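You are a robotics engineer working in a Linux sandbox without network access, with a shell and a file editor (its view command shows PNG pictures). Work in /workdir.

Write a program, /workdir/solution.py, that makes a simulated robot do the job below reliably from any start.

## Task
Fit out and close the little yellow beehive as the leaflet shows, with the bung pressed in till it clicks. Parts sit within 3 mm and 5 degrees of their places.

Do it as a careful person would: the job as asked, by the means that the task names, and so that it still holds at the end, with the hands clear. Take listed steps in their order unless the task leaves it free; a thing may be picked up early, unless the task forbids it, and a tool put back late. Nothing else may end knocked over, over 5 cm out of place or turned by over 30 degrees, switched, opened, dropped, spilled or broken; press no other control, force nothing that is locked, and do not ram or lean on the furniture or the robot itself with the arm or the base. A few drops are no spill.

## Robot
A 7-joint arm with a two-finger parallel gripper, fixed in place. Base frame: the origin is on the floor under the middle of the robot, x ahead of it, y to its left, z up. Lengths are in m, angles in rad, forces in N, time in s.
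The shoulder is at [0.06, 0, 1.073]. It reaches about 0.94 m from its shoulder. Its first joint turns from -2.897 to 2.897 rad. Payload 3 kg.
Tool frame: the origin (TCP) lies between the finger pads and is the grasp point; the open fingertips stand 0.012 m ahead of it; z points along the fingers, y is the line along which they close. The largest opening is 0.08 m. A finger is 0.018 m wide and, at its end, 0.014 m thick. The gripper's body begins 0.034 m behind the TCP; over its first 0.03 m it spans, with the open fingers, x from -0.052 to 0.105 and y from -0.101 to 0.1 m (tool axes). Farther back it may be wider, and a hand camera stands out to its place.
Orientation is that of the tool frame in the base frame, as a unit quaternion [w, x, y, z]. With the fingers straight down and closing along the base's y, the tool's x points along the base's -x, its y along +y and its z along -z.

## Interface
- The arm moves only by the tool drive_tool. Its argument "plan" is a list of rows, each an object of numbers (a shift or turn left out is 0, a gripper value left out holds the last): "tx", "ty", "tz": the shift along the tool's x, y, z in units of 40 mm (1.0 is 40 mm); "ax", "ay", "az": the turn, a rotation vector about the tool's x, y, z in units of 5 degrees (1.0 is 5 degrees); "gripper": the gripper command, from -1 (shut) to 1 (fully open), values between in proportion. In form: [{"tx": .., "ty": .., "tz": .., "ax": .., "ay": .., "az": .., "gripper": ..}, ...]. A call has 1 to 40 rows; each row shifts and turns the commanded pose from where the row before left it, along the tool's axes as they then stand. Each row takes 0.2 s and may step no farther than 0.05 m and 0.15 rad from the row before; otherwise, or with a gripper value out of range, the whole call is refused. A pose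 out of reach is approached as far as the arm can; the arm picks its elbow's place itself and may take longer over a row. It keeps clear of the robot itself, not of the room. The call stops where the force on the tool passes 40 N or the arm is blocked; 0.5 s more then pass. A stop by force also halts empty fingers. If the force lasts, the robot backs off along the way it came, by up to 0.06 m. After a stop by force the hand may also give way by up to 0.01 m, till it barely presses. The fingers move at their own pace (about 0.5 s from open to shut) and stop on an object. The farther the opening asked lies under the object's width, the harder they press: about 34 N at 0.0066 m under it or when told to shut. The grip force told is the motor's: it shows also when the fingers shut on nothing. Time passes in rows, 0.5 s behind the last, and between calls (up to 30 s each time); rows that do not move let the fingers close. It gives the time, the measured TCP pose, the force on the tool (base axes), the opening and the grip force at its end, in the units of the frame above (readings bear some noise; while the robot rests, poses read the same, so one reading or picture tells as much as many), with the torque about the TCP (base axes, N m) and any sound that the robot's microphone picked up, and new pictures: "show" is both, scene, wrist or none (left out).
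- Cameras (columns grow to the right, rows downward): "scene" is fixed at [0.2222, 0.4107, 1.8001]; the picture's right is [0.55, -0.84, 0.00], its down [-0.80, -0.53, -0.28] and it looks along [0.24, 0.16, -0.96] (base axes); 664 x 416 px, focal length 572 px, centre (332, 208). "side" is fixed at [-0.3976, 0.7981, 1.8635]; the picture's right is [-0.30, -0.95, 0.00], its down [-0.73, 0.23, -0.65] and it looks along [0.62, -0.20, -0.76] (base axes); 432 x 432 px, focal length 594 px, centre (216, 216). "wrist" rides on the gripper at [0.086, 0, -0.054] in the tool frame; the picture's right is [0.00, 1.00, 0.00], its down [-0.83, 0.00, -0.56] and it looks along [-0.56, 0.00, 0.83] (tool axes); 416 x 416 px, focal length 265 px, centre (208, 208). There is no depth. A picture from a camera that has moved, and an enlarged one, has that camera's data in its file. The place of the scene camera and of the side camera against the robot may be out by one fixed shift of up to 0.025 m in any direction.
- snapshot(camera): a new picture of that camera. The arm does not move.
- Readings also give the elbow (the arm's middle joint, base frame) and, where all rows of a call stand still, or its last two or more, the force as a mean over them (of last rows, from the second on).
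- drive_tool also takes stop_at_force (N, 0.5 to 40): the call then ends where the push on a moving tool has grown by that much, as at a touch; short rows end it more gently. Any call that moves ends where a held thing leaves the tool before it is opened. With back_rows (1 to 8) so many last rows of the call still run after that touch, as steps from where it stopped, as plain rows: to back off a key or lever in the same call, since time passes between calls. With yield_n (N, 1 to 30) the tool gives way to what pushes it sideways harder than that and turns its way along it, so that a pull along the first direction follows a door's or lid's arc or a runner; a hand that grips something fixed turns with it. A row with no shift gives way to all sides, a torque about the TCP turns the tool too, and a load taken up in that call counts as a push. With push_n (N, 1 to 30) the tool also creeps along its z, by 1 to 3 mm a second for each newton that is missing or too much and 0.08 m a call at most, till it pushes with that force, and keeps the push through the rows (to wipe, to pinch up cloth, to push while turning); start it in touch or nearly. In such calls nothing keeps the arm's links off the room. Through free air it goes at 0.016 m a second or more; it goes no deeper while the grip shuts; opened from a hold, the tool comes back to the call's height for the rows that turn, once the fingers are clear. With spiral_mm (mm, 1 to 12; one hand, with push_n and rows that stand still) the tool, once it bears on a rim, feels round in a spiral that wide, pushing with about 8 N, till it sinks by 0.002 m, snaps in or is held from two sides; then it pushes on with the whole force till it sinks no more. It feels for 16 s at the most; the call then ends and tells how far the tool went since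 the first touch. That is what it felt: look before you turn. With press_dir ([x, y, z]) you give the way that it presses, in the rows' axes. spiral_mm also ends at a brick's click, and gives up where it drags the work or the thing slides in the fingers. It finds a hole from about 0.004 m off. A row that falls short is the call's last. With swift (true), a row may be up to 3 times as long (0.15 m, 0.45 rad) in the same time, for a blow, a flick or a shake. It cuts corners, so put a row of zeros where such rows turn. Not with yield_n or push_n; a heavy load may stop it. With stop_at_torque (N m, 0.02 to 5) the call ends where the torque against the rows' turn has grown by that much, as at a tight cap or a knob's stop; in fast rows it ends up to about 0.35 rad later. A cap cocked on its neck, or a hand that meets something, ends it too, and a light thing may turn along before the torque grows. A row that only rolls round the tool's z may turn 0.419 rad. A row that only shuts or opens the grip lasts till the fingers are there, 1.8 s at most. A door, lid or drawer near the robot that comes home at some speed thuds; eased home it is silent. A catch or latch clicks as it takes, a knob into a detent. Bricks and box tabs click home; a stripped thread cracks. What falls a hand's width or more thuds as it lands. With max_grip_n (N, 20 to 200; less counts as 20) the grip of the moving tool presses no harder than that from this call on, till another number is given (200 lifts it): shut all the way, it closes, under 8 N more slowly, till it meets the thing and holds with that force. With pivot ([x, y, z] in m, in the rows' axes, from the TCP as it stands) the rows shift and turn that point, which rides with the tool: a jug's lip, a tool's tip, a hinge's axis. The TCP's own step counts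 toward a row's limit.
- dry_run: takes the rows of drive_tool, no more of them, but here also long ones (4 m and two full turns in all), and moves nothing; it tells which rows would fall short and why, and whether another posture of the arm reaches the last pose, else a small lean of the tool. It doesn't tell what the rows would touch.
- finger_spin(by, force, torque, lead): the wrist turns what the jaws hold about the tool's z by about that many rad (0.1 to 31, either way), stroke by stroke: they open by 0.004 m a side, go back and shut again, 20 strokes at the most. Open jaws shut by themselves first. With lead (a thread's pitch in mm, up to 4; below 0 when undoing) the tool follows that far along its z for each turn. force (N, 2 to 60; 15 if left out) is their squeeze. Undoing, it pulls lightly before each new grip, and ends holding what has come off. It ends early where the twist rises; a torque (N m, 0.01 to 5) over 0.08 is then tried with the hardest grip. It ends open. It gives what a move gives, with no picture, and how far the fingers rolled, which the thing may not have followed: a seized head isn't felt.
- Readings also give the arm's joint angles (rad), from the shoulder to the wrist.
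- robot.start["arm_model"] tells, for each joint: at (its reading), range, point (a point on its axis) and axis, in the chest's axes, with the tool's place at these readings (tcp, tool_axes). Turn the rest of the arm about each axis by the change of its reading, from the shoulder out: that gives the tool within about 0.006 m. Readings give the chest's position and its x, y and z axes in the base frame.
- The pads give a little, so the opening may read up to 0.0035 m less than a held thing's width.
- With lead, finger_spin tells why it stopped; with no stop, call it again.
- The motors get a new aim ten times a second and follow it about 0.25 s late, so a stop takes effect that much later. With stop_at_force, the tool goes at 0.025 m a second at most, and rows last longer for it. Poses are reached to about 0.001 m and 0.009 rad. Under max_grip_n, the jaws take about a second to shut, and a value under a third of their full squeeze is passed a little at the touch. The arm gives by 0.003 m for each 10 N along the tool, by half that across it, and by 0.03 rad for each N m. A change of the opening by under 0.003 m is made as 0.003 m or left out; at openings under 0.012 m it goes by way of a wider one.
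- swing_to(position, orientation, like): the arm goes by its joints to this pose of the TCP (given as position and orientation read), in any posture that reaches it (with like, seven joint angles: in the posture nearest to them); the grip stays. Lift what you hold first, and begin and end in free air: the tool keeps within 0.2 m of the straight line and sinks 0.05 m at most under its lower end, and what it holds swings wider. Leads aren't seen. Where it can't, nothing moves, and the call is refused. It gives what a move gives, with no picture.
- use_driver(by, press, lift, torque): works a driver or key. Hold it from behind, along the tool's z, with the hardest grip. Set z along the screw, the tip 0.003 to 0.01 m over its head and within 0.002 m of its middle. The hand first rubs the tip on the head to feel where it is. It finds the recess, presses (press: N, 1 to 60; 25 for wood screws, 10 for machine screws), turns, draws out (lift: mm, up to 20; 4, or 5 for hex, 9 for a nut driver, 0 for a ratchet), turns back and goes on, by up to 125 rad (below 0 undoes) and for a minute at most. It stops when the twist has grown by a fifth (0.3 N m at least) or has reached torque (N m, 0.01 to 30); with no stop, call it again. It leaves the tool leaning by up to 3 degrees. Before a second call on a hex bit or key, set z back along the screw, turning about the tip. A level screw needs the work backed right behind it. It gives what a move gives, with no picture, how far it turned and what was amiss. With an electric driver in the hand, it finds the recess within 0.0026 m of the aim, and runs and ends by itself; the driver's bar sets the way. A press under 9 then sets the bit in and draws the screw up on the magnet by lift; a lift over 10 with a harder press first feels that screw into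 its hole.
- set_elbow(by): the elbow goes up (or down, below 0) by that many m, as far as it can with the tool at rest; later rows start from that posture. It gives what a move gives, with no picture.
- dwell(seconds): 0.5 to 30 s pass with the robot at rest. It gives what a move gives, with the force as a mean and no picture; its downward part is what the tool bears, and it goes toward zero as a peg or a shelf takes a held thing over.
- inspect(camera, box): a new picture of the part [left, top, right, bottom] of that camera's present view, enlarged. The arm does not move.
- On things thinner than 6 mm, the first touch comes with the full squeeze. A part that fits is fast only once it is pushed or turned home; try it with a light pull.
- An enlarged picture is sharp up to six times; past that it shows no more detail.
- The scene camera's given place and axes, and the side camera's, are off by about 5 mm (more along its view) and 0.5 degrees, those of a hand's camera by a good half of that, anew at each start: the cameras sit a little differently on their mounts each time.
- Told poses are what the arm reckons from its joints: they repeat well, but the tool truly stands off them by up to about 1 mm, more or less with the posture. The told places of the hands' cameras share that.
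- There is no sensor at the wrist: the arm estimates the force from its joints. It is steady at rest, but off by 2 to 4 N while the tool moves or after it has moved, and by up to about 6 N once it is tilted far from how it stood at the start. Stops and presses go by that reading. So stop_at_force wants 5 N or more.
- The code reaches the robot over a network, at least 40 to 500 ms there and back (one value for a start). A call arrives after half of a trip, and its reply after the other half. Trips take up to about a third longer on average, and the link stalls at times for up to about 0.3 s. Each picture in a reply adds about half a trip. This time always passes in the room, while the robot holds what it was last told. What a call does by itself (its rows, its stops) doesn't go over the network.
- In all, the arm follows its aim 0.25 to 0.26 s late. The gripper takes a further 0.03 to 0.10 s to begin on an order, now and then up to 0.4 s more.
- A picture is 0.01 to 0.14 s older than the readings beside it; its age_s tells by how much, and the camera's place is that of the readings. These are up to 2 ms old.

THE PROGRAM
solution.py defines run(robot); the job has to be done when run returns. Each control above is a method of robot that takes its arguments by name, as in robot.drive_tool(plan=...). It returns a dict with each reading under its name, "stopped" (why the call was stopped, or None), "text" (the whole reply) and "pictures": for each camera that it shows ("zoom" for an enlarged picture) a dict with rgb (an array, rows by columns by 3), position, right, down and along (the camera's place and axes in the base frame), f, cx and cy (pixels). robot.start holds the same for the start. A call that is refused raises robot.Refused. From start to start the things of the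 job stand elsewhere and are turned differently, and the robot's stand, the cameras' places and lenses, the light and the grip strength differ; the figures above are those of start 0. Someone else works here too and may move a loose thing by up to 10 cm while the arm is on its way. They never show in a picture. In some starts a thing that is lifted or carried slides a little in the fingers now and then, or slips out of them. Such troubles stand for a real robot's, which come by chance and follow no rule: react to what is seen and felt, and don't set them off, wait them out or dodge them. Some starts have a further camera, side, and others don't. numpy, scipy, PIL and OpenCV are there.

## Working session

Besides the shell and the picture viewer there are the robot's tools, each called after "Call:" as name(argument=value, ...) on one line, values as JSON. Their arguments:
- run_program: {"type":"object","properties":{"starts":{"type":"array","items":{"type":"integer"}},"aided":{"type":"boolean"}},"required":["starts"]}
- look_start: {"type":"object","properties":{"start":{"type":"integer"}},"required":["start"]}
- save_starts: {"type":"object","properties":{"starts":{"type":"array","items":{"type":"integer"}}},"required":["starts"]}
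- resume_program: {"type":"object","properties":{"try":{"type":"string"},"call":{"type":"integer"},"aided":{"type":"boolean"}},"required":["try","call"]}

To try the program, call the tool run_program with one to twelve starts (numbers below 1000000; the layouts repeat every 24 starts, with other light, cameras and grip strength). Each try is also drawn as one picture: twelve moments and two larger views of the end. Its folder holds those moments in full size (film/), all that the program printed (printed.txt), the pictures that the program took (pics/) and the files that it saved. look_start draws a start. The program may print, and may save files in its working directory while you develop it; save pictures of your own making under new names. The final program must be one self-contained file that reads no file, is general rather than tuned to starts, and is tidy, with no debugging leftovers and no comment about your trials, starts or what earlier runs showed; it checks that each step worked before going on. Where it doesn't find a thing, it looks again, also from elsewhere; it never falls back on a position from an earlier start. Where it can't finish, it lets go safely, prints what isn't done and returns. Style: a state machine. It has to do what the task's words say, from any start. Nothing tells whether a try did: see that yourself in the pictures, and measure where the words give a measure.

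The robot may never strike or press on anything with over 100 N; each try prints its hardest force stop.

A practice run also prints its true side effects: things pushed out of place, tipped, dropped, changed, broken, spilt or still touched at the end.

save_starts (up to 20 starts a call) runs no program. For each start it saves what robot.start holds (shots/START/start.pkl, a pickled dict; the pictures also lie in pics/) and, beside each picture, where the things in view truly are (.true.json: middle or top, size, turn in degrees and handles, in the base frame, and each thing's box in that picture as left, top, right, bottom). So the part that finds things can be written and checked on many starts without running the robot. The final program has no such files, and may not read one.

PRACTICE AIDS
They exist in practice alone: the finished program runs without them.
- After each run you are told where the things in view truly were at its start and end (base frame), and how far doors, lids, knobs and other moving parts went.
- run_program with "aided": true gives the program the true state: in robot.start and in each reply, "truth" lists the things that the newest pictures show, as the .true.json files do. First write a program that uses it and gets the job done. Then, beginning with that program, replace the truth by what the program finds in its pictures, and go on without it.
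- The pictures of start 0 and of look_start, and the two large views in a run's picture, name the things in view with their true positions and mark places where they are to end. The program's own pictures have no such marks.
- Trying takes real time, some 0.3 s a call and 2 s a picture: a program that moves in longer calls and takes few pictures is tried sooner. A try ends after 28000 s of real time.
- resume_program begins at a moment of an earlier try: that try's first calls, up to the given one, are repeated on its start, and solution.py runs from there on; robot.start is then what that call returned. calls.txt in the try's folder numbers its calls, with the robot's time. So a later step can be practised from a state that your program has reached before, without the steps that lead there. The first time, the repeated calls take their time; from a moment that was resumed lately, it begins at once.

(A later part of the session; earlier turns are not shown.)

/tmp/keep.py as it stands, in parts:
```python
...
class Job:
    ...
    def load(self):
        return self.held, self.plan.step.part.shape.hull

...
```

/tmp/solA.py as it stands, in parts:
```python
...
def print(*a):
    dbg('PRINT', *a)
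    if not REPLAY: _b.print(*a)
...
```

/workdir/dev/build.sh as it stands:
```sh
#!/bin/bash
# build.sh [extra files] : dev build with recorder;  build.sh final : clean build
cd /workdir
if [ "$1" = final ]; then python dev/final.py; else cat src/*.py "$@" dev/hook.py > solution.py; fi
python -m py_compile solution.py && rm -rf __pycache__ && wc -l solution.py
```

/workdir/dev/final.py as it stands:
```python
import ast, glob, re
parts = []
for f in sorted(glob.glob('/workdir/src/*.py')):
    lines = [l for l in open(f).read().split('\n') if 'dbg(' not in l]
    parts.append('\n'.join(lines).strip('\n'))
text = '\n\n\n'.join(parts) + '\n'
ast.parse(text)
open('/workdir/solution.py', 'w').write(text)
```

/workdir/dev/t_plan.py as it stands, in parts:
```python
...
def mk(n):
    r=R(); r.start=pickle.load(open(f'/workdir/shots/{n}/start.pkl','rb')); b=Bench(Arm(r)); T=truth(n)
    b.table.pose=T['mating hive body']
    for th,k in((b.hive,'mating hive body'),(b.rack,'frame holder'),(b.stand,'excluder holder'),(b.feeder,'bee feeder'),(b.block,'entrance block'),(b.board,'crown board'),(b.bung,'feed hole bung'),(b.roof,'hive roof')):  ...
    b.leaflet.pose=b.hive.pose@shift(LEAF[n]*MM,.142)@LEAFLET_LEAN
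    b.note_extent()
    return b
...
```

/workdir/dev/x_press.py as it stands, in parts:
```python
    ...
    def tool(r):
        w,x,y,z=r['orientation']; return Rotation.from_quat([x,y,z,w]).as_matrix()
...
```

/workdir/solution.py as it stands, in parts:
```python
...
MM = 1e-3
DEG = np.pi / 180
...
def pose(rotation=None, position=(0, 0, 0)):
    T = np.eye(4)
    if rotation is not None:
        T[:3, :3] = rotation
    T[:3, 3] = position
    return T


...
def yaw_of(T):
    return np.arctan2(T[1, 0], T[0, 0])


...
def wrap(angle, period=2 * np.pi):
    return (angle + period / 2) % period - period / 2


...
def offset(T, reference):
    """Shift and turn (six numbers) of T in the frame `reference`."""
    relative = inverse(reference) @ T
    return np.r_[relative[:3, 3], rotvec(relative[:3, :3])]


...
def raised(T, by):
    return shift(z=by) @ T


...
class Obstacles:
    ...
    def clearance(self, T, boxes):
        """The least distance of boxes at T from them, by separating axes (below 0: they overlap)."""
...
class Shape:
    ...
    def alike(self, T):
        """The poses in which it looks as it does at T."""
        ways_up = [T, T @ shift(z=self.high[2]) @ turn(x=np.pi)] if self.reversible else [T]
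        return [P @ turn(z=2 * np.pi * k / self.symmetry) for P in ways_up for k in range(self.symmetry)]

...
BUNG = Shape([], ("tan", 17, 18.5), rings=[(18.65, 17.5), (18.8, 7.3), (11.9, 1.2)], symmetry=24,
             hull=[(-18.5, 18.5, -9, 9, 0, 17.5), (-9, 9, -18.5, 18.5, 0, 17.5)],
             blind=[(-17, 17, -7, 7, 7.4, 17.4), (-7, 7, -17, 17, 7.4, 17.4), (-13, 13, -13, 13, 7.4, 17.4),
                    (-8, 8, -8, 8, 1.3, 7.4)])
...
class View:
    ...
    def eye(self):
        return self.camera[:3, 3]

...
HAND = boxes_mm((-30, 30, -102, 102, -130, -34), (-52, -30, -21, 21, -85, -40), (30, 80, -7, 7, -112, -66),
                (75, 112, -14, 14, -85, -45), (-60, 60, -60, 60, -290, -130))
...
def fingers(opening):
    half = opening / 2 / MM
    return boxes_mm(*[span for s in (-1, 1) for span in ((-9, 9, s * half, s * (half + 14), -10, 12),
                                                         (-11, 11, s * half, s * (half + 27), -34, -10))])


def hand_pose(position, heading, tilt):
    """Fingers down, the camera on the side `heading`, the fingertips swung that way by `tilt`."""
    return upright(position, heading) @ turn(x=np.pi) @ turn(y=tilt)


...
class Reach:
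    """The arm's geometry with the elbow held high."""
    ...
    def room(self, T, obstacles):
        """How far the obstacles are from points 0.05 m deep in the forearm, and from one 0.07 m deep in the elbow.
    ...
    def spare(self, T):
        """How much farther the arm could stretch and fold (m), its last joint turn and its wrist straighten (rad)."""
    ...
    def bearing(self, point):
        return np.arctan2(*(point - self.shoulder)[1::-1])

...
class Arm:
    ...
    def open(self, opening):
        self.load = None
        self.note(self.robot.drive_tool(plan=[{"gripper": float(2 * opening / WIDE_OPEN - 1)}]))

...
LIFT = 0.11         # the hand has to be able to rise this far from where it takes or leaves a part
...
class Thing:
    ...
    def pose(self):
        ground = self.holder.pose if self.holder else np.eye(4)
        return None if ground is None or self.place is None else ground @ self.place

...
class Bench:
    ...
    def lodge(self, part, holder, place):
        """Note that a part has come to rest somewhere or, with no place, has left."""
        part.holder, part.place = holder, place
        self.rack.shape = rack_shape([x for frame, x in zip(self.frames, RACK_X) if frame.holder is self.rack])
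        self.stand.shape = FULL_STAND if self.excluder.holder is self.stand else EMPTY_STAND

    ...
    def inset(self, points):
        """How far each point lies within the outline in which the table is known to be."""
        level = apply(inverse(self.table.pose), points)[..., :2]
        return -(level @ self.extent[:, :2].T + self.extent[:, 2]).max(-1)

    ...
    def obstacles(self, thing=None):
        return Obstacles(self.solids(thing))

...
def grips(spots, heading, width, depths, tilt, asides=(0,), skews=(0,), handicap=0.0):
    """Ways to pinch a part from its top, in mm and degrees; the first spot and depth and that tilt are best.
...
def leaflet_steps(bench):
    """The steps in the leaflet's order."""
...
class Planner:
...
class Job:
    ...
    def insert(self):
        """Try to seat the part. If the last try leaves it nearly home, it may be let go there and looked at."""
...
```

```bash
cd /workdir && cat src/60_steps.py; ls dev
```

```text
# ----------------------------------------------------------------------------
# The leaflet's steps, and how each part is held for its step
# ----------------------------------------------------------------------------

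@dataclass
class Grip:
    tool: np.ndarray    # the tool's pose in the part's frame
    entry: np.ndarray   # the same before the fingers close: in closing they may draw a light part over and turn it
    width: float
    wide: float         # the opening with which they come down
    cost: float
    play: float = 3.5 * MM  # how much wider than the part they open to let it go

    @property
    def loose(self):
        return max(self.width + self.play, 13 * MM)

    def holds(self, opening):
        """Whether the shut fingers stand as far apart as they should on the part, which may have stayed askew."""
        askew = 20 * MM * np.sin(angle_between(self.entry, self.tool))
        return max(self.width - 4.5 * MM, 2 * MM) < opening < self.width + askew + 2.5 * MM


def grips(spots, heading, width, depths, tilt, asides=(0,), skews=(0,), handicap=0.0):
    """Ways to pinch a part from its top, in mm and degrees; the first spot and depth and that tilt are best.

    spots: places on its top. heading: the camera's side. depths: how far down the fingertips reach.
    asides, skews: how far off centre and how far turned the fingers may come down.
    """
    options = []
    for (i, place), (j, depth), lean in itertools.product(enumerate(spots), enumerate(depths), range(-24, 51, 4)):
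        T = hand_pose(np.array(place) * MM, heading * DEG, lean * DEG) @ shift(z=-FINGER_TIP / 2)
        T = raised(T, (place[2] - depth) * MM - lowest(T, fingers(0)[:1]))
        for aside, skew in itertools.product(asides, skews):
            entry = nudged(T, at_mm(*place), [0, 0, 0, 0, 0, skew * DEG]) @ shift(y=aside * MM)
            wide = ((width + 26 * np.sin(abs(skew) * DEG)) / np.cos(skew * DEG) + 2 * abs(aside) + 12) * MM
            cost = handicap + 0.15 * i + 0.6 * j + ((lean - tilt) / 25) ** 2 + abs(aside) / 8 + abs(skew) / 20
            if wide < WIDE_OPEN + 5 * MM:
                options.append(Grip(T, entry, width * MM, min(wide, WIDE_OPEN), cost))
    return options


def pinches(spots, axis, width, play=3.5):
    """Ways to pinch a part that has fallen over: closing along this axis of it, at the spots (mm), from all round."""
    options, axes = [], np.eye(3)
    for place, angle, side, back in itertools.product(spots, np.arange(0, 360, 12) * DEG, (1, -1), (0, 4, 8)):
        across, ahead = side * axes[axis], apply(turn(*axes[axis] * angle), axes[axis - 1])
        T = pose(np.c_[np.cross(across, ahead), across, ahead], (np.array(place) - back * ahead) * MM)
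        options.append(Grip(T, T, width * MM, (width + 12) * MM, 1.5 + back / 8, play * MM))
    return options


@dataclass(eq=False)
class Step:
    """Putting a part on a seat. Places and heights are in mm from the seat."""
    part: Thing
    base: Thing                     # what it goes on or in
    seat: np.ndarray                # its pose there
    grips: list
    halts: tuple = ((0, 0, 20),)    # places from which to look on the way in
    mouths: tuple = (10,)           # heights at which it is steadied before it goes straight on down
    slack: float = 8                # held up higher than this, it has missed its seat
    drops: tuple = (0,)             # heights from which it may be let go where the fingers have no room lower down
    leans: tuple = (0,)             # the degrees by which it may lean when it is let go
    cant: float = 0                 # the degrees by which it has to lean toward the front till then
    snug: bool = False              # whether it counts as seated only once it has been felt or heard to go home
    tolerance: float = 3.5          # seen farther from its seat than this, it is set right; most seats guide it home
    aside: bool = False             # whether it only moves the part about, to make room or to take it better
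    over: "Step" = None             # the step that seats a part over which this one has to go
    again: bool = False             # whether the part is already there, but may have been dragged off its seat

    @property
    def goal(self):
        """The part's pose on its seat; if it goes over another part, it shares its play with that."""
        goal = self.base.pose @ self.seat
        if self.over is None or self.over.part.holder is not self.base:
            return goal
        under, seat = self.over.part, self.over.goal
        play = offset(nearest_turn(under.shape.alike(under.pose), seat), seat)
        return nudged(goal, seat, play * [0.4, 0.4, 0, 0, 0, 0.5])


def leaflet_steps(bench):
    """The steps in the leaflet's order."""
    hive, board = bench.hive, bench.board
    excluder_grips = grips([(0, 0, 88)], 90, 4, (29, 20, 12), 12) + pinches([(0, 0, 79), (0, 38, 79)], 0, 4)
    feeder_grips = grips([(0, 0, 88)], 0, 12, (19, 12), 8)
    frame_grips = grips([(0, 0, 84)], 90, 16, (17, 12, 6), 10) + pinches([(0, 0, 80), (0, 24, 80), (0, 38, 80)], 0, 16)
    block_grips = grips([(0, -y, 22) for y in (2, 4, 6, 8, 10)], 90, 50, (13, 9), 20, (0, -11, 11))
    board_grips = grips([(x, y, 20) for y in (0, -20, -40) for x in (49, -49)], 90, 14, (13,), 4, (0, -12, 12))
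    bung_grips = grips([(0, 0, 17.5)], 0, 37, (9.5,), 0, (0, -9, 9, -18, 18))
    roof_grips = grips([(0, 0, 57)], 0, 20, (19,), 8, (0, -12, 12))
    board_step = Step(board, hive, at_mm(0, 0, 100), board_grips, [(0, 0, 20)], [4], 4.5, tolerance=2.3)
    board_again = replace(board_step, tolerance=1.7, again=True)
    return [
        Step(bench.excluder, hive, at_mm(SLOT_X, 0, 10), excluder_grips, [(6, 0, 104)], [94]),
        Step(bench.feeder, hive, at_mm(73, 0, 10), feeder_grips, [(0, 0, 104)], [94, 3], tolerance=1.6),
        *[Step(frame, hive, at_mm(x, 0, 15), frame_grips, [(0, 0, 100), (0, 0, 20)], [11], 5, (0, 8, 14))
          for frame, x in zip(bench.frames, NOTCH_X)],
        Step(bench.block, hive, at_mm(CRADLE[0], CRADLE[1] + 0.3, 10), block_grips, [(0, -4, 105)], [8], 2.2,
             cant=4, snug=True),
        board_step,
        Step(bench.bung, board, at_mm(0, 0, 0), bung_grips, [(0, 0, 36), (0, 0, 18)], [8], 3.5, snug=True),
        board_again,
        Step(bench.roof, hive, at_mm(0, 0, 90), roof_grips, [(0, 0, 45)], [19, 3], 5,
             snug=True, tolerance=1.6, over=board_again),
    ]


def spare_grips(bench):
    """Further grips that serve only to move things about on the table."""
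    across = grips([(-x, 0, 22) for x in (0, 8, 16)], 0, 24, (15,), 0, (0, -12, 12, -24, 24), (0, -20, 20, -40, 40))
    cornerwise = []
    for skew in (-8, 8, -16, 16, -24, 24):
        width = 50 * np.cos(skew * DEG) + 23 * np.sin(abs(skew) * DEG)
        cornerwise += grips([(0, 0, 22)], 90 + skew, width, (15,), 20, handicap=abs(skew) / 20)
    by_lug_or_foot = pinches([(0, 54, 80), (0, -54, 80)], 2, 8, 26) + pinches([(0, 0, 6), (0, 34, 6)], 0, 12)
    at_arms_length = grips([(-5, 0, 17.5), (-10, 0, 17.5)], 0, 37, (11,), 32, (0, -9, 9), handicap=1)
    return {
        **dict.fromkeys(bench.frames, by_lug_or_foot),
        bench.block: across + cornerwise + pinches([(0, 0, 11), (0, 7, 5), (0, 7, 17)], 0, 50)
                     + pinches([(0, 0, 12), (15, 0, 11)], 1, 23) + pinches([(16, 0, 11)], 2, 22),
        bench.feeder: pinches([(0, 0, 79), (0, 0, 82), (10, 0, 81)], 1, 12)
                      + pinches([(0, 34, 55), (0, 34, 12), (0, 0, 12)], 0, 41),
        bench.bung: at_arms_length + pinches([(0, 0, 11.5), (0, 0, 8.5)], 0, 37),
        bench.rack: grips([(0, 54, 100), (0, -54, 100)], 0, 12, (20,), 4),
        bench.stand: grips([(0, y, 22) for y in (0, 25)], 90, 48, (15,), 4),
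    }


def likeliest(missed):
    """Where (mm) to try next for a seat, with about 1 mm of play, that has been missed at these places."""
    grid = np.array(list(itertools.product(np.arange(-8, 9) * 0.3, repeat=2)))
    fits = np.abs(grid[:, None] - np.vstack([grid, *missed])).max(2) < 1
    odds = np.exp(-(grid ** 2).sum(1)) * 0.25 ** fits[:, len(grid):].sum(1)
    return grid[(odds @ fits[:, :len(grid)]).argmax()]


@dataclass
class Plan:
    step: Step
    grip: Grip
    pick: np.ndarray    # the turn that makes the part lie the way round that the grip means
    place: np.ndarray   # its pose, so turned, against its seat when it is let go
    drop: float         # the same upward
    cost: float


EASY = 6.0      # a plan that costs no more than this needs no bettering
POSTURES = [np.eye(4), turn(x=np.pi / 2), turn(y=np.pi / 2), turn(x=np.pi)]     # upright, on a side, upside down


class Planner:
    def __init__(self, bench, steps):
        self.bench = bench
        self.setbacks = []      # poses of the tool from which taking a part has come to nothing
        self.handles = spare_grips(bench)
        for step in steps:
            if not step.again:
                self.handles[step.part] = step.grips + self.handles.get(step.part, [])

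    def picks(self, part, T, options):
        """(cost, grip, turn) for each of the grips with which the part can be taken at T, the best first."""
        bench, spins, ways = self.bench, part.shape.alike(np.eye(4)), []
        obstacles, beside = bench.obstacles(part), Obstacles(bench.around(part))
        itself, bearing = Obstacles([(T, part.shape.hull)]), bench.arm.reach.bearing(T[:3, 3])
        ample = (3 if lean_of(T) > 20 * DEG else 0.01) * MM      # a part on its side may topple at a touch
        for grip in options:
            tools = [T @ spin @ grip.entry for spin in spins]
            costs = [bench.strain(P, grip.wide, obstacles, LIFT) + 0.2 * abs(wrap(yaw_of(P) - bearing)) for P in tools]
            cost, tool, spin = min(zip(costs, tools, spins), key=first)
            if np.isfinite(cost):
                cost += grip.cost + shortfall(itself.clearance(tool, HAND), 2 * MM, 8 * MM)
                cost += sum(1.5 * np.exp(-((offset(tool, P) / MM_DEG / 12) ** 2).sum()) for P in self.setbacks)
                if not np.allclose(grip.entry, grip.tool):
                    cost += shortfall(beside.clearance(tool @ inverse(grip.tool), part.shape.hull), 3 * MM, 10 * MM)
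                hand, way = np.vstack([HAND, fingers(grip.wide)]), [backed(tool, by) for by in (0, 0.02, 0.05)]
                cost += shortfall(min(itself.clearance(P, hand) for P in way), 0, ample)
                if np.isfinite(cost) and all(obstacles.clearance(P, hand) > 0 for P in way):
                    ways.append((cost, grip, spin))
        return sorted(ways, key=first)

    def seating(self, step, ways):
        """The best of the ways to take the part that also serves to seat it, or None."""
        bench, part, goal, best = self.bench, step.part, step.goal, None
        obstacles = bench.obstacles(part)
        for cost, grip, pick in ways:
            heading = yaw_of(part.pose @ pick @ grip.tool)
            spins = [pick] if part in bench.holders else part.shape.alike(np.eye(4))
            spins = [np.eye(4), turn(z=np.pi)] if step.aside and part.shape is BUNG else spins
            for drop, lean, spin in itertools.product(step.drops, step.leans, spins):
                total = cost + drop / 30 + abs(lean) / 12
                if best and total >= best.cost:
                    continue
                T = goal @ turn(x=step.cant * DEG) @ spin @ grip.tool @ turn(y=lean * DEG) @ inverse(grip.tool)
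                T = raised(T, lowest(goal, part.shape.hull) - lowest(T, part.shape.hull))
                tool = raised(T @ grip.tool, drop * MM)
                total += bench.strain(tool, grip.loose, obstacles, LIFT) + 0.2 * abs(wrap(yaw_of(tool) - heading))
                if total < (best.cost if best else np.inf):
                    best = Plan(step, grip, pick, inverse(goal) @ T, drop * MM, total)
        return best

    def free_places(self, part, T):
        """(room, pose) for the places on the table to which the part at T could be shifted."""
        bench, shape = self.bench, part.shape
        beside, core = Obstacles(bench.around(part)), (shape.corners(T) + apply(T, shape.middle)) / 2
        for x, y in itertools.product(np.arange(-0.6, 0.6, 0.025), repeat=2):
            way = shift(*bench.table.pose[:3, :2] @ (x, y))
            if bench.inset(apply(way, core)).min() > 25 * MM:
                room = beside.clearance(way @ T, shape.hull)
                if room > 12 * MM:
                    yield room, way @ T

    def roomy_places(self, part, T, near, weight):
        """The part's middle at half of those places, ranked by their room less their weighted distance from `near`."""
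        places = sorted(self.free_places(part, T), key=lambda place: (
            weight * np.linalg.norm((place[1] - near.pose)[:3, 3]) - min(place[0], 0.07)))
        return [apply(P, part.shape.middle) for _, P in places[::2]]

    def set_down(self, part, T, base=None, leans=(0,)):
        base = base or self.bench.table
        return Step(part, base, inverse(base.pose) @ T, self.handles[part], leans=leans, aside=True)

    def rests(self, part, posture, places=None):
        """Steps that set the part down in this posture, turned all ways, on free parts of the table or at the places.

        The bung, or a part that has to be turned over, may be let go leaning if it is sure to fall into the posture.
        """
        bench, shape = self.bench, part.shape
        if shape is FRAME and posture is POSTURES[0]:
            yield from self.hangings(part)
            return
        beside, rest = Obstacles(bench.around(part)), bench.table.pose @ raised(posture, -lowest(posture, shape.hull))
        size = np.ptp(shape.corners(posture), axis=0)
        most = 0.7 * np.arctan2(size[:2].min(), size[2]) / DEG
        if most < 12:
            return
        leans = sorted((lean for lean in np.arange(-45, 46, 7.5) if abs(lean) < most), key=abs)
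        if places is None and abs(lean_of(part.pose) - lean_of(posture)) < 20 * DEG:
            leans, places = leans[:5 if shape is BUNG else 1], self.roomy_places(part, rest, part, 0.6)
        elif places is None:
            places = self.roomy_places(part, rest, bench.hive, 0.1)[:45]
        yaws = range(0, 180, 30) if abs(posture[2, 2]) > 0.5 else range(0, 360, 45)
        for place, yaw in itertools.product(places, yaws):
            T = nudged(rest, middle_axes(shape, rest), [0, 0, 0, 0, 0, yaw * DEG])
            T = shift(*(place - apply(T, shape.middle))[:2]) @ T
            if beside.clearance(T, shape.hull) > 12 * MM:
                yield self.set_down(part, T, leans=leans)

    def hangings(self, frame):
        """Steps that lay a frame's lugs on the walls of the holder or the hive, where it has room to swing down."""
        bench, places = self.bench, sorted(range(-60, 61, 12), key=abs)
        beside = Obstacles(bench.around(frame))
        for base, x, side in itertools.product((bench.rack, bench.hive), places, (1, -1)):
            lugs = base.pose @ at_mm(x, 0, 109)
            swing = [lugs @ turn(y=side * angle * DEG) @ at_mm(0, 0, -80) for angle in (-20, 0, 25, 50, 70, 90)]
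            free = list(itertools.takewhile(lambda T: beside.clearance(T, FRAME.hull[1:]) > 2 * MM, swing))
            yield from (self.set_down(frame, T, base) for T in free[3:])

    def prospect(self, step, T):
        """The cost of the next move with the part at T: seating it or, if it lies over, turning it up on the spot."""
        part, lean = step.part, lean_of(T)
        if lean < 20 * DEG:
            plans = [self.seating(step, self.picks(part, T, step.grips))]
        else:
            ways = self.picks(part, T, self.handles[part])[:30]
            plans = [self.seating(rest, ways) for posture in POSTURES if 20 * DEG < lean - lean_of(posture) < 110 * DEG
                     for rest in self.rests(part, posture, [apply(T, part.shape.middle)])]
        return min((plan.cost for plan in plans if plan), default=np.inf)

    def staging(self, step, limit):
        """A plan under this cost that sets the part down as upright as can be, and where it can be taken better."""
        part, lean, best, least = step.part, lean_of(step.part.pose), None, np.inf
        ways, enough = self.picks(part, part.pose, self.handles[part])[:60], 3 if lean < 20 * DEG else EASY
        for posture in POSTURES:
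            gain = lean - lean_of(posture)
            for rest in self.rests(part, posture) if ways and -30 * DEG < gain < 125 * DEG else ():
                move = self.seating(rest, ways)
                if move and move.cost < min(limit, least):
                    after = 0 if rest.base is not self.bench.table else self.prospect(step, rest.goal)
                    after = min(after, EASY + 2) if gain > 60 * DEG else after
                    if after < limit and move.cost + after < least:
                        best, least = move, move.cost + after
                        if move.cost < max(ways[0][0] + 2, enough) and after < enough:
                            break
            if best:
                break
        return best

    def plan(self, step):
        """A plan for the step, or else one that makes the step possible or easier; None if there is neither."""
        part = step.part
        best = self.seating(step, self.picks(part, part.pose, step.grips))
        if step.aside or part.shape is EXCLUDER or best and (best.cost < EASY or part.shape is FRAME):
            return best
        return self.staging(step, best.cost - 2 if best else np.inf) or best

    def pusher(self, part, direction, length):
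        """(cost, first pose, last pose) of the shut fingers for pushing the part that far, or None."""
        bench, solid, options = self.bench, (part.pose, part.shape.hull), []
        obstacles, itself = bench.obstacles(part), Obstacles([solid])
        middle, heights = apply(part.pose, part.shape.middle), part.shape.corners(part.pose)[:, 2]
        bearing, hand = np.arctan2(direction[1], direction[0]), np.vstack([HAND, fingers(0)])
        for height, aside in itertools.product(np.linspace(heights.max() - 7 * MM, heights.min() + 7 * MM, 8),
                                               np.arange(-12, 13, 3) * MM):
            behind = apply(upright((*middle[:2], height), bearing), (-0.2, aside, 0))
            spot = behind + direction * (cast(behind, direction, [solid]) - 14 * MM).clip(0, 1)
            for heading, tilt in itertools.product(np.arange(4) * np.pi / 2, np.array([0, 16, -16, 32]) * DEG):
                tool = hand_pose(spot, bearing + heading, tilt) @ shift(z=-FINGER_TIP / 2)
                if 0 < itself.clearance(shift(*-8 * MM * direction) @ tool, hand) < 20 * MM:
                    way = [shift(*direction * s) @ tool for s in (-8 * MM, length / 2, length + 3 * MM)]
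                    if all(obstacles.clearance(backed(T, by), hand) > MM for T in way for by in (0, 0.03)):
                        cost = max(bench.strain(T, 0, obstacles, LIFT) for T in way)
                        options.append((cost + abs(aside) / 0.01 + (height - heights.min()) / 0.05, way[0], way[-1]))
        return min((option for option in options if np.isfinite(option[0])), key=first, default=None)

    def shove(self, part):
        """(first pose, last pose of the fingers, the part's new pose) for pushing it to where it can be taken; or None.

        On its way the part may brush along its neighbours.
        """
        bench, shape, T = self.bench, part.shape, part.pose
        beside = Obstacles(bench.around(part))
        least = min(beside.clearance(T, shape.hull), 3 * MM) - 2.5 * MM
        along = min((T[:3, axis] for axis in np.argsort(shape.low - shape.high)[:2]), key=lambda v: round(abs(v[2]), 1))
        swings = np.array([0, 180, 90, -90, 45, -45, 135, -135]) * DEG
        directions = [apply(turn(z=swing), unit(along * [1, 1, 0])) for swing in swings]
        directions = [d for d in directions if self.pusher(part, d, 0.02)]
        for length in np.arange(0.02, 0.11, 0.01):
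            directions = [d for d in directions
                          if beside.clearance(shift(*d * length) @ T, shape.hull) > least - length / 5
                          and bench.inset(apply(T, shape.middle) + d * length) > 10 * MM]
            for direction in directions:
                nearly = shift(*direction * (length - 5 * MM)) @ T
                if any(cost < EASY for cost, _, _ in self.picks(part, nearly, self.handles[part])):
                    way = self.pusher(part, direction, length)
                    if way:
                        return *way[1:], shift(*direction * length) @ T
        return None

    def parking(self, thing):
        """Steps that set a thing aside: on the table, the nearest first, and last on the crown board's battens."""
        bench, board = self.bench, self.bench.board
        places = sorted((T for _, T in self.free_places(thing, thing.pose)),
                        key=lambda T: np.linalg.norm((T - thing.pose)[:3, 3]))
        steps = [self.set_down(thing, T) for T in places[1:60]]
        if thing is bench.rack and board.holder is bench.table and board.pose is not None:
            on_battens = pose(thing.pose[:3, :3], apply(board.pose, (0, 0, BOARD.high[2])))
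            steps.append(self.set_down(thing, on_battens, board))
        return steps

    @contextmanager
    def supposing(self, thing, T):
        """For the time being, take a thing on the table to be at T or, with None, gone."""
        home, thing.place = thing.place, None if T is None else inverse(self.bench.table.pose) @ T
        yield
        thing.place = home

    def clearing(self, step):
        """A step that moves a neighbour out of this step's way, or None."""
        bench, part = self.bench, step.part
        neighbours = [thing for thing in bench.loose if thing.holder is bench.table and thing is not part.root
                      and thing.pose is not None and lean_of(thing.pose) < 5 * DEG]
        for thing in sorted(neighbours, key=lambda t: distance(part.pose[None, :3, 3], t.pose, t.shape.hull)[0])[:2]:
            with self.supposing(thing, None):
                ideal = self.plan(step)
                options = [grip for _, grip, _ in self.picks(part, part.pose, self.handles[part])]
            ways = self.picks(thing, thing.pose, self.handles[thing]) if ideal else []
            for aside in self.parking(thing) if ways else ():
                limit = max(ideal.cost + 2, EASY)
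                with self.supposing(thing, aside.goal):
                    plan = any(cost < limit for cost, _, _ in self.picks(part, part.pose, options)) and self.plan(step)
                if plan and plan.cost < limit and self.seating(aside, ways):
                    return aside
        return None
base.py
build.sh
bung.pkl
cal.pkl
data.py
dimfit.py
dims.py
drops.py
e1.py
e2.py
e3.py
e4.py
e5.py
e6.py
ed.py
errs.py
ev.py
fails.py
final.py
final_v1.py
final_v2.py
final_v3.py
final_v4.py
held.pkl
hook.py
joints.py
lay.pkl
leaf.pkl
lean.py
lg
load.py
mix1.txt
mix2.txt
mk.sh
mkheld.py
mkres.py
mont.py
moved.py
pngrun.py
rec.py
replay.py
rng
series.py
slides.py
slips.py
story.py
t_blockbias.py
t_bung.py
t_bungdata.py
t_cal.py
t_chain.py
t_dims2.py
t_dims3.py
t_find.py
t_held.py
t_held2.py
t_hunt.py
t_mix.py
t_plan.py
t_pose.py
t_roof.py
t_slide.py
t_track.py
t_why.py
t_x.py
t_y.py
tools.py
topmap.py
truths.py
unused.py
v.py
x_press.py
```

Call:
save_starts(starts=[219])

```text
shots/219: start.pkl, pics/000_scene.true.json, pics/000_wrist.true.json, pics/000_side.true.json
```

```bash
cd /workdir && cat > /tmp/r.py <<'EOF'
import pickle, numpy as np, itertools, sys
sys.path.insert(0,'/workdir')
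from solution import *
st=pickle.load(open('/workdir/shots/219/start.pkl','rb'))
R=Reach(st)
print(R.shoulder,R.upper_arm,R.forearm,R.wrist_back,R.wrist_side, R.ranges)
b=np.array([0.834,0.448,0.749])
print('dist',np.linalg.norm(b-R.shoulder),'max tcp',R.upper_arm+R.forearm+np.hypot(R.wrist_back,R.wrist_side),'max tip',R.upper_arm+R.forearm+np.hypot(R.wrist_back+.012,R.wrist_side))
be=R.bearing(b)
for tilt in range(20,71,5):
    T=hand_pose(b,be,tilt*DEG)
    print(tilt,np.round(R.spare(T),3))
EOF
python /tmp/r.py; grep -n "def strain" -A22 src/50_bench.py; grep -n "BUNG *=" -A6 src/20_shapes.py
```

```text
[ 5.9900e-02 -1.2000e-05  1.0729e+00] 0.32661717652321964 0.39277893273443265 0.20697484000000002 0.08798505555672512 [[-2.86234  2.86234]
 [-1.72788  1.72788]
 [-2.86234  2.86234]
 [ 0.10472  3.03687]
 [-2.86234  2.86234]
 [-0.57596  3.12414]
 [-3.64774  2.07694]]
dist 0.951239597653504 max tcp 0.9442959856345539 max tip 0.9553862585316116
20 [-0.045  0.531  0.506  1.01 ]
25 [-0.034  0.517  0.506  0.9  ]
30 [-0.026  0.505  0.506  0.789]
35 [-0.019  0.494  0.506  0.677]
40 [-0.015  0.484  0.506  0.563]
45 [-0.013  0.476  0.506  0.449]
50 [-0.013  0.469  0.506  0.335]
55 [-0.016  0.464  0.506  0.221]
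60 [-0.02   0.461  0.506  0.107]
65 [-0.027  0.46   0.506 -0.005]
70 [-0.036  0.46   0.506 -0.116]
160:    def strain(self, tool, opening, obstacles, lift=0.0):
161-        """What speaks against a pose of the hand: 0 if nothing does, infinite if it can't be taken."""
162-        def costs():
163-            yield shortfall(-tool[2, 2], -0.1, 0.65)
164-            yield shortfall(obstacles.clearance(tool, HAND), 1.5 * MM, 12 * MM)
165-            yield shortfall(obstacles.clearance(tool, fingers(opening)), 0.2 * MM, 3 * MM)
166-            stretch, fold, spin, bend = np.min([self.arm.reach.spare(raised(tool, z)) for z in {0, lift}], axis=0)
167-            yield shortfall(stretch, 0, 0.035) + shortfall(fold, 0, 0.07)
168-            yield shortfall(spin, 0.1, 0.5) + 2 * shortfall(bend, -0.32, 0.25)
169-            forearm, elbow = self.arm.reach.room(tool, obstacles)
170-            yield shortfall(forearm, 0.055, 0.11) + shortfall(elbow, 0.077, 0.16) + shortfall(elbow, 0.077, 0.1)
171-
172-        total = 0.0
173-        for cost in costs():
174-            total += cost
175-            if np.isinf(total):
176-                break
177-        return total
178-
179-    def detour(self, A, B):
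180-        """Up to two stops between two poses of the tool that keep a small part over the open table.
181-
182-        Should it fall, it then falls neither far nor into a nook that the hand can't get into.
141:BUNG = Shape([], ("tan", 17, 18.5), rings=[(18.65, 17.5), (18.8, 7.3), (11.9, 1.2)], symmetry=24,
142-             hull=[(-18.5, 18.5, -9, 9, 0, 17.5), (-9, 9, -18.5, 18.5, 0, 17.5)],
143-             blind=[(-17, 17, -7, 7, 7.4, 17.4), (-7, 7, -17, 17, 7.4, 17.4), (-13, 13, -13, 13, 7.4, 17.4),
144-                    (-8, 8, -8, 8, 1.3, 7.4)])
145-ROOF = Shape([(-120.2, 120.2, -70.5, 70.5, 0, 36.5), (-49.2, 49.2, -9.8, 9.8, 36.5, 57)],
146-             ("white", 36, [(-120, 120, -71, 71)]),
147-             hull=[(-120.5, 120.5, -71.5, 71.5, 0, 37), (-50, 50, -10, 10, 37, 57)])
```

```bash
cd /workdir && cat dev/t_why.py | head -50; sed -n 1,110p src/50_bench.py; grep -n "^LEAFLET" -A8 src/20_shapes.py
```

```text
from t_plan import *
def why(b,part,options):
    ob=b.obstacles(part); rows=[]
    for g in options:
        for spin in part.shape.alike(np.eye(4)):
            t=part.pose@spin@g.entry
            if t[2,2]>0: continue
            st,_,sp,_=np.min([b.arm.reach.spare(raised(t,z)) for z in (0,LIFT)],axis=0)
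            v=np.array([st/MM,(sp-.1)/DEG,(ob.distance(b.arm.reach.core(t))-.055)/MM,ob.clearance(t,HAND)/MM-1.5,ob.clearance(t,fingers(g.wide))/MM-.2])
            rows.append((v.min(),g.width*1000,'tilt',round(np.arcsin(t[2,0])/DEG),'a',round(np.linalg.norm((g.entry-g.tool)[:3,3])*1000),'s',round(angle_between(g.entry,g.tool)/DEG),np.round(v,1),round(b.arm.reach.spare(t)[0]/MM)))
    for r in sorted(rows,key=lambda r:-r[0])[:8]: print(r[1:])
if __name__=='__main__':
  for n in (5,30):
    b=mk(n); steps=leaflet_steps(b); P=Planner(b,steps)
    for st in steps[:6]: b.lodge(st.part,st.base,st.seat)
    G=P.handles[b.block]+grips([(0,0,22),(0,-5,22)],90,50,(15,),0,(0,),(-8,8,-16,16,-24,24))
    why(b,b.block,G); b.rack.place=None; print(); why(b,b.block,G); print('--')
# ----------------------------------------------------------------------------
# The bench: where the things are, and which poses of the arm keep clear of them
# ----------------------------------------------------------------------------

HEADROOM = 0.15     # the empty fingers travel at least this high over the table
LIFT = 0.11         # the hand has to be able to rise this far from where it takes or leaves a part


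@dataclass(eq=False)
class Thing:
    name: str
    shape: Shape
    holder: "Thing" = None      # what it stands on or hangs in
    place: np.ndarray = None    # its pose there; None if that isn't known, or if the hand has it

    @property
    def pose(self):
        ground = self.holder.pose if self.holder else np.eye(4)
        return None if ground is None or self.place is None else ground @ self.place

    @pose.setter
    def pose(self, T):
        self.place = inverse(self.holder.pose) @ T if self.holder else T

    @property
    def root(self):
        """The thing on the table that carries it, or itself."""
        return self.holder.root if self.holder and self.holder.holder else self


class Bench:
    def __init__(self, arm):
        self.arm = arm
        self.table = table = Thing("table", TABLE)  # its origin is where the hive first stood
        self.extent = None                          # the outline of the table's part that the kit took up
        self.hive = Thing("hive body", HIVE, table)
        self.leaflet = Thing("leaflet", LEAFLET, table)
        self.rack = Thing("frame holder", rack_shape(RACK_X), table)
        self.stand = Thing("excluder holder", FULL_STAND, table)
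        self.excluder = Thing("queen excluder", EXCLUDER, self.stand, shift(z=5 * MM))
        self.frames = [Thing(f"comb frame {k}", FRAME, self.rack, shift(x * MM, 0, 15 * MM))
                       for k, x in enumerate(RACK_X, 1)]
        self.feeder = Thing("feeder", FEEDER, table)
        self.block = Thing("entrance block", BLOCK, table)
        self.board = Thing("crown board", BOARD, table)
        self.bung = Thing("bung", BUNG, table)
        self.roof = Thing("roof", ROOF, table)
        self.holders = [self.rack, self.stand]
        self.loose = [self.rack, self.roof, self.board, self.stand, self.feeder, self.block, self.bung]
        self.things = [self.hive, self.leaflet, self.excluder, *self.frames, *self.loose]

    @property
    def floor(self):
        return self.table.pose[2, 3]

    def around(self, thing=None, exact=False, apart=False):
        """(pose, boxes) of all other known things; with `apart`, of none that the thing carries."""
        apart = apart or thing in self.holders      # these holders' shapes have what they hold
        notched = [self.hive] + [self.rack] * (thing is None) if exact else []
        return [(other.pose, other.shape.boxes if other in notched else other.shape.hull)
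                for other in self.things
                if other.pose is not None and other is not thing and not (apart and other.root is thing)]

    def topmost(self, thing):
        """What tells best, seen from above, where this thing is."""
        return next((cover for cover in (self.board, self.rack) if cover.holder is thing), thing)

    def lodge(self, part, holder, place):
        """Note that a part has come to rest somewhere or, with no place, has left."""
        part.holder, part.place = holder, place
        self.rack.shape = rack_shape([x for frame, x in zip(self.frames, RACK_X) if frame.holder is self.rack])
        self.stand.shape = FULL_STAND if self.excluder.holder is self.stand else EMPTY_STAND

    def note_extent(self):
        corners = np.vstack([thing.shape.corners(thing.place) for thing in [self.hive, *self.loose]
                             if thing.place is not None])
        self.extent = ConvexHull(corners[:, :2]).equations

    def inset(self, points):
        """How far each point lies within the outline in which the table is known to be."""
        level = apply(inverse(self.table.pose), points)[..., :2]
        return -(level @ self.extent[:, :2].T + self.extent[:, 2]).max(-1)

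    # Finding

    def find(self, thing, views, middle, radius):
        """Look for an upright thing within `radius` of `middle`. If it has moved far, so has what it rests on.

        A thing seen for the first time has its x pointing away from the hive, which puts the nearest frame first.
        """
        shape, was, root = thing.shape, thing.pose, thing.root
        others, floor = self.around(root, apart=True), self.floor if root is thing else was[2, 3]
        spans = spans_for(shape, (18, 18, 0, 0, 0, 45) if shape is FEEDER else (10, 10, 0, 0, 0, 10))
        best, best_pose = (0.35 if shape is FEEDER else 0.56), None
        for view in views:
            for guess, score in spot_shape(shape, view, floor, middle, radius, others, 3):
                if score > best:
                    outward = turn(z=np.arctan2(*(guess - self.table.pose)[1::-1, 3]))
                    guess = nearest_turn([guess, guess @ turn(z=np.pi)], outward if was is None else was)
                    T, backing = track(shape, guess, [view], spans, others=others)
                    if score * backing > best and Obstacles(others).clearance(T, shape.hull) > -6 * MM:
                        best, best_pose = score * backing, T
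        dbg('find', thing.name, best_pose is not None, best)
        if best_pose is not None and was is None:
            thing.pose = best_pose
        elif best_pose is not None:
            T = nearest_turn(shape.alike(best_pose), was)
            moved = root if strayed(shape, T, was) > 0.03 else thing
            moved.pose = T @ inverse(was) @ moved.pose
        return best_pose is not None
149:LEAFLET = Shape([(-210, 210, 0, 1, 0, 297)], step=6.0, symmetry=1)
150:LEAFLET_LEAN = turn(x=-27 * DEG)
151-
152-
```

```bash
cd /workdir && head -40 dev/t_plan.py; grep -n "def obstacles" -A14 src/50_bench.py; grep -l "" runs/*_start{3,27,51,75,99,123,147,171,195}/printed.txt 2>/dev/null; grep -n "def shortfall" -A6 src/*.py
```

```text
from data import *
class R: pass
LEAF={0:0,2:0,4:0,5:-45,7:0,9:0,11:0,25:0,27:85,30:9,32:0,34:50}
VERBOSE[0]=False
def mk(n):
    r=R(); r.start=pickle.load(open(f'/workdir/shots/{n}/start.pkl','rb')); b=Bench(Arm(r)); T=truth(n)
    b.table.pose=T['mating hive body']
    for th,k in((b.hive,'mating hive body'),(b.rack,'frame holder'),(b.stand,'excluder holder'),(b.feeder,'bee feeder'),(b.block,'entrance block'),(b.board,'crown board'),(b.bung,'feed hole bung'),(b.roof,'hive roof')): th.pose=T[k]
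    b.leaflet.pose=b.hive.pose@shift(LEAF[n]*MM,.142)@LEAFLET_LEAN
    b.note_extent()
    return b
def desc(p):
    T=p.step.part.pose@p.pick@p.grip.tool
    s='%s %d'%(p.step.part.name.split()[-1][:4],round(np.arcsin(T[2,0])/DEG))+(' drop%d'%(p.drop*1000) if p.drop else '')
    s+='' if np.allclose(p.grip.entry,p.grip.tool) else ' a%d s%d'%(np.linalg.norm((p.grip.entry-p.grip.tool)[:3,3])*1000,round(wrap(yaw_of(p.grip.entry)-yaw_of(p.grip.tool))/DEG))
    if p.step.aside: s+=' TO w%d %s y%d lean%d/%d'%(p.grip.width*1000,np.round(p.step.seat[:2,3]/MM),yaw_of(p.step.seat)/DEG,lean_of(p.step.seat)/DEG,angle_between(p.place,nearest_turn(p.step.part.shape.alike(np.eye(4)),p.place))/DEG)
    return s+'(%.1f)'%p.cost
def solve(b,P,st):
    out=[]
    for k in range(4):
        p=P.plan(st)
        if not p:
            c=P.clearing(st)
            if not c: out.append(st.part.name+' NONE'); break
            out.append('CLEAR by %d '%(np.linalg.norm((c.goal-c.part.pose)[:3,3])*1000)+desc(P.plan(c))); b.lodge(c.part,c.base,c.seat); continue
        out.append(desc(p))
        if p.step is st: break
        st.part.holder=b.table; st.part.pose=p.step.goal
    return out
if __name__=='__main__':
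  for n in [int(a) for a in sys.argv[1:]] or sorted(RUNS):
    b=mk(n); out=[];t=time.time(); steps=leaflet_steps(b); P=Planner(b,steps); home=b.rack.place
    for i,st in enumerate(steps):
      if not(i<6 and len(sys.argv)>1): out+=solve(b,P,st)
      b.lodge(st.part,st.base,st.seat); b.lodge(b.rack,b.table,home)
    print(n,'|'.join(out),round(time.time()-t,1),flush=True)
157:    def obstacles(self, thing=None):
158-        return Obstacles(self.solids(thing))
159-
160-    def strain(self, tool, opening, obstacles, lift=0.0):
161-        """What speaks against a pose of the hand: 0 if nothing does, infinite if it can't be taken."""
162-        def costs():
163-            yield shortfall(-tool[2, 2], -0.1, 0.65)
164-            yield shortfall(obstacles.clearance(tool, HAND), 1.5 * MM, 12 * MM)
165-            yield shortfall(obstacles.clearance(tool, fingers(opening)), 0.2 * MM, 3 * MM)
166-            stretch, fold, spin, bend = np.min([self.arm.reach.spare(raised(tool, z)) for z in {0, lift}], axis=0)
167-            yield shortfall(stretch, 0, 0.035) + shortfall(fold, 0, 0.07)
168-            yield shortfall(spin, 0.1, 0.5) + 2 * shortfall(bend, -0.32, 0.25)
169-            forearm, elbow = self.arm.reach.room(tool, obstacles)
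170-            yield shortfall(forearm, 0.055, 0.11) + shortfall(elbow, 0.077, 0.16) + shortfall(elbow, 0.077, 0.1)
171-
runs/016_start3/printed.txt
runs/018_start3/printed.txt
runs/019_start3/printed.txt
runs/021_start3/printed.txt
runs/009_start27/printed.txt
runs/036_start51/printed.txt
src/50_bench.py:262:def shortfall(value, least, ample):
src/50_bench.py-263-    """A cost that grows from 0 at an ample value to 3 at the least one, and is infinite below that."""
src/50_bench.py-264-    return 3 * max((ample - value) / (ample - least), 0) ** 2 if value >= least else np.inf
src/50_bench.py-265-
src/50_bench.py-266-
```

```bash
cd /workdir && dev/build.sh >/dev/null && cd dev && cat > /tmp/q.py <<'EOF'
from t_plan import *
b=mk(27); print(b.hive.pose[:3,3], b.bung.pose[:3,3], b.arm.reach.shoulder)
r=R(); r.start=pickle.load(open('/workdir/shots/219/start.pkl','rb')); b.arm.reach=Reach(r.start)
steps=leaflet_steps(b); P=Planner(b,steps)
for st in steps[:8]: b.lodge(st.part,st.base,st.seat)
T=b.bung.pose.copy(); T[:2,3]=[0.834,0.448]; b.bung.pose=T
print('bung in hive frame',offset(T,b.hive.pose)[:3], 'inset', b.inset(T[:3,3]))
ob=b.obstacles(b.bung)
def why(options):
    rows=[]
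    for g in options:
        for spin in BUNG.alike(np.eye(4)):
            t=b.bung.pose@spin@g.entry
            if t[2,2]>0: continue
            st,_,sp,bend=np.min([b.arm.reach.spare(raised(t,z)) for z in (0,LIFT)],axis=0)
            if st<-0.02: continue
            fo,el=b.arm.reach.room(t,ob)
            v=np.array([st/MM,(sp-.1)/DEG,(fo-.055)/MM,(el-.077)/MM,ob.clearance(t,HAND)/MM-1.5,ob.clearance(t,fingers(g.wide))/MM-.2])
            rows.append((v.min(),np.round(g.tool[:3,3]/MM),'tilt',round(np.arcsin(t[2,0])/DEG),'yaw',round(wrap(yaw_of(t)-b.arm.reach.bearing(t[:3,3]))/DEG),'a',round(offset(g.entry,g.tool)[1]*1000),np.round(v,1)))
    for r in sorted(rows,key=lambda r:-r[0])[:8]: print(r[1:])
why(P.handles[b.bung])
print()
why(grips([(-10,0,17.5),(-14,0,17.5),(-18,0,17.5)],0,37,(11,7),32,(0,-9,9,-17,17)))
EOF
PYTHONPATH=.:$PYTHONPATH python /tmp/q.py; cd .. && cp dev/final_v4.py solution.py
```

```text
[0.3857 0.5267 0.74  ] [0.791 0.367 0.74 ] [ 0.06   -0.0001  1.073 ]
bung in hive frame [0.3726 0.2613 0.    ] inset -0.06384471256580346
(array([-14.,   0.,  21.]), 'tilt', 36, 'yaw', 26, 'a', 9, array([-13.5, -15.4,  -9.9, 171.9,  -7.7,   6.3]))
(array([-3.,  0., 23.]), 'tilt', 32, 'yaw', -5, 'a', 9, array([-15.8,  29.8,  -7.9, 173.6, -16. ,   7.8]))
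(array([-3.,  0., 23.]), 'tilt', 32, 'yaw', -5, 'a', 0, array([-16.6,  30.6,  -8.6, 173.6, -16. ,   7.8]))
(array([-14.,   0.,  21.]), 'tilt', 36, 'yaw', 25, 'a', 0, array([ -9.4, -15.3, -10.4, 171.9, -16.7,   6.3]))
(array([-14.,   0.,  21.]), 'tilt', 36, 'yaw', 40, 'a', -9, array([-16.7, -11.6, -10.1, 177.1, -12.5,   6.3]))
(array([-9.,  0., 21.]), 'tilt', 36, 'yaw', 25, 'a', 0, array([-13.7, -14.4, -13.1, 171.7, -17. ,   6.3]))
(array([-14.,   0.,  21.]), 'tilt', 40, 'yaw', 40, 'a', -9, array([-12.7,  -8. , -17.2, 173. , -11.4,   6.3]))
(array([-13.,   0.,  21.]), 'tilt', 32, 'yaw', 25, 'a', 0, array([-14.7, -12. ,  -2.3, 176.7, -17.3,   6.3]))

(array([-22.,   0.,  25.]), 'tilt', 40, 'yaw', 40, 'a', -9, array([ -6.1,  -7.7,  -9.9, 175.1, -10.7,  10.3]))
(array([-22.,   0.,  21.]), 'tilt', 36, 'yaw', 40, 'a', -9, array([-11.1, -10.6,  -5.9, 177.4, -11.1,   6.3]))
(array([-22.,   0.,  25.]), 'tilt', 36, 'yaw', 40, 'a', -9, array([-10.2, -10.7,  -2.7, 179.1, -11.6,  10.3]))
(array([-18.,   0.,  25.]), 'tilt', 40, 'yaw', 40, 'a', -9, array([ -8.9,  -8. , -11.8, 174.9, -11.3,  10.3]))
(array([-13.,   0.,  25.]), 'tilt', 28, 'yaw', -19, 'a', 17, array([-11.4,  48.9,  -7. , 182.2, -12.2,  10.3]))
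(array([-22.,   0.,  25.]), 'tilt', 40, 'yaw', 41, 'a', 0, array([-12.3,  -7.3,  -8.1, 175.1,  -5.1,  10.3]))
(array([-13.,   0.,  21.]), 'tilt', 28, 'yaw', -19, 'a', 17, array([-12.3,  48.9, -11. , 180.4, -11. ,   6.3]))
(array([-18.,   0.,  25.]), 'tilt', 36, 'yaw', 40, 'a', -9, array([-13. , -10.9,  -4.8, 179. , -12.3,  10.3]))
```

```bash
cd /workdir && cmp solution.py dev/final_v4.py && grep -c dbg solution.py; cat /tmp/m.py | cut -c1-220
```

```text
0
import numpy as np,re,glob
D={199:"434 478 459 454 483 429 506 405 524 389 543 369 419 391 491 422 491 422 491 422 478 408 -45",
200:"435 620 458 596 482 572 506 548 522 530 542 512 418 533 491 563 492 563 491 563 478 550 -45",
201:"504 408 529 384 553 359 577 336 593 318 613 300 489 321 561 351 561 352 561 351 549 338 -45",
202:"555 370 531 395 507 420 483 443 466 461 446 479 571 457 499 429 500 427 499 429 511 441 135",
203:"435 620 458 596 483 571 507 547 524 529 543 510 418 532 492 563 491 563 492 563 478 550 -45",
204:"435 618 458 594 483 570 506 545 523 528 542 509 418 531 490 562 491 562 490 562 478 549 -46",
205:"328 654 353 631 376 606 401 583 418 564 437 545 312 568 386 598 386 598 386 598 373 585 -45",
206:"484 441 461 466 436 489 413 514 396 531 376 550 501 528 428 497 427 498 428 497 441 511 135",
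207:"399 584 423 560 447 536 472 512 489 495 507 477 384 497 456 528 456 528 456 528 443 514 -45",
208:"257 655 282 631 306 607 330 583 346 565 365 547 242 568 315 598 315 599 315 598 302 585 -45",
209:"328 584 352 560 376 536 400 511 417 495 437 476 313 497 386 527 386 527 386 527 372 514 -45",
210:"485 441 462 466 437 489 412 513 395 530 376 550 501 528 428 498 428 498 428 498 441 511 135"}
S=np.array([(-80,0),(-46,0),(-12,0),(22,0),(46,0),(73,0),(-30,-73),(0,0),(0,0),(0,0)])
def hunts(d):
    c=[l.split() for l in open(d+'/calls.txt')]; t=[float(x[1]) for x in c]; n=[x[3] for x in c]
    k=[i for i in range(35,len(c)-1) if n[i]=='snapshot' and n[i-1]=='drive_tool' and n[i+1]!='inspect' and t[i-1]-t[i-2]<2.6 and (t[i-2]-t[i-3]>2.6 or n[i-2]=='set_elbow')]
    return [round(t[a]) for a,b in zip(k,k[1:]) if b-a<=5]
for k,v in D.items():
    v=np.array(v.split(),float); a=np.radians(v[-1]); R=np.array([[np.cos(a),-np.sin(a)],[np.sin(a),np.cos(a)]]); P=v[:-1].reshape(-1,2)
    print(k,'worst mm',np.linalg.norm((P[:-1]-P[-1])@R-[0,18]-S,axis=1).max().round(1),'searches at',hunts('runs/070_start%d'%k),repr(open('runs/070_start%d/printed.txt'%k).read()[:80]))
print('check',[(len(hunts(d)),open(d+'/log.txt').read().count('== RECOVER')) for d in sorted(glob.glob('runs/067_*'))])
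```

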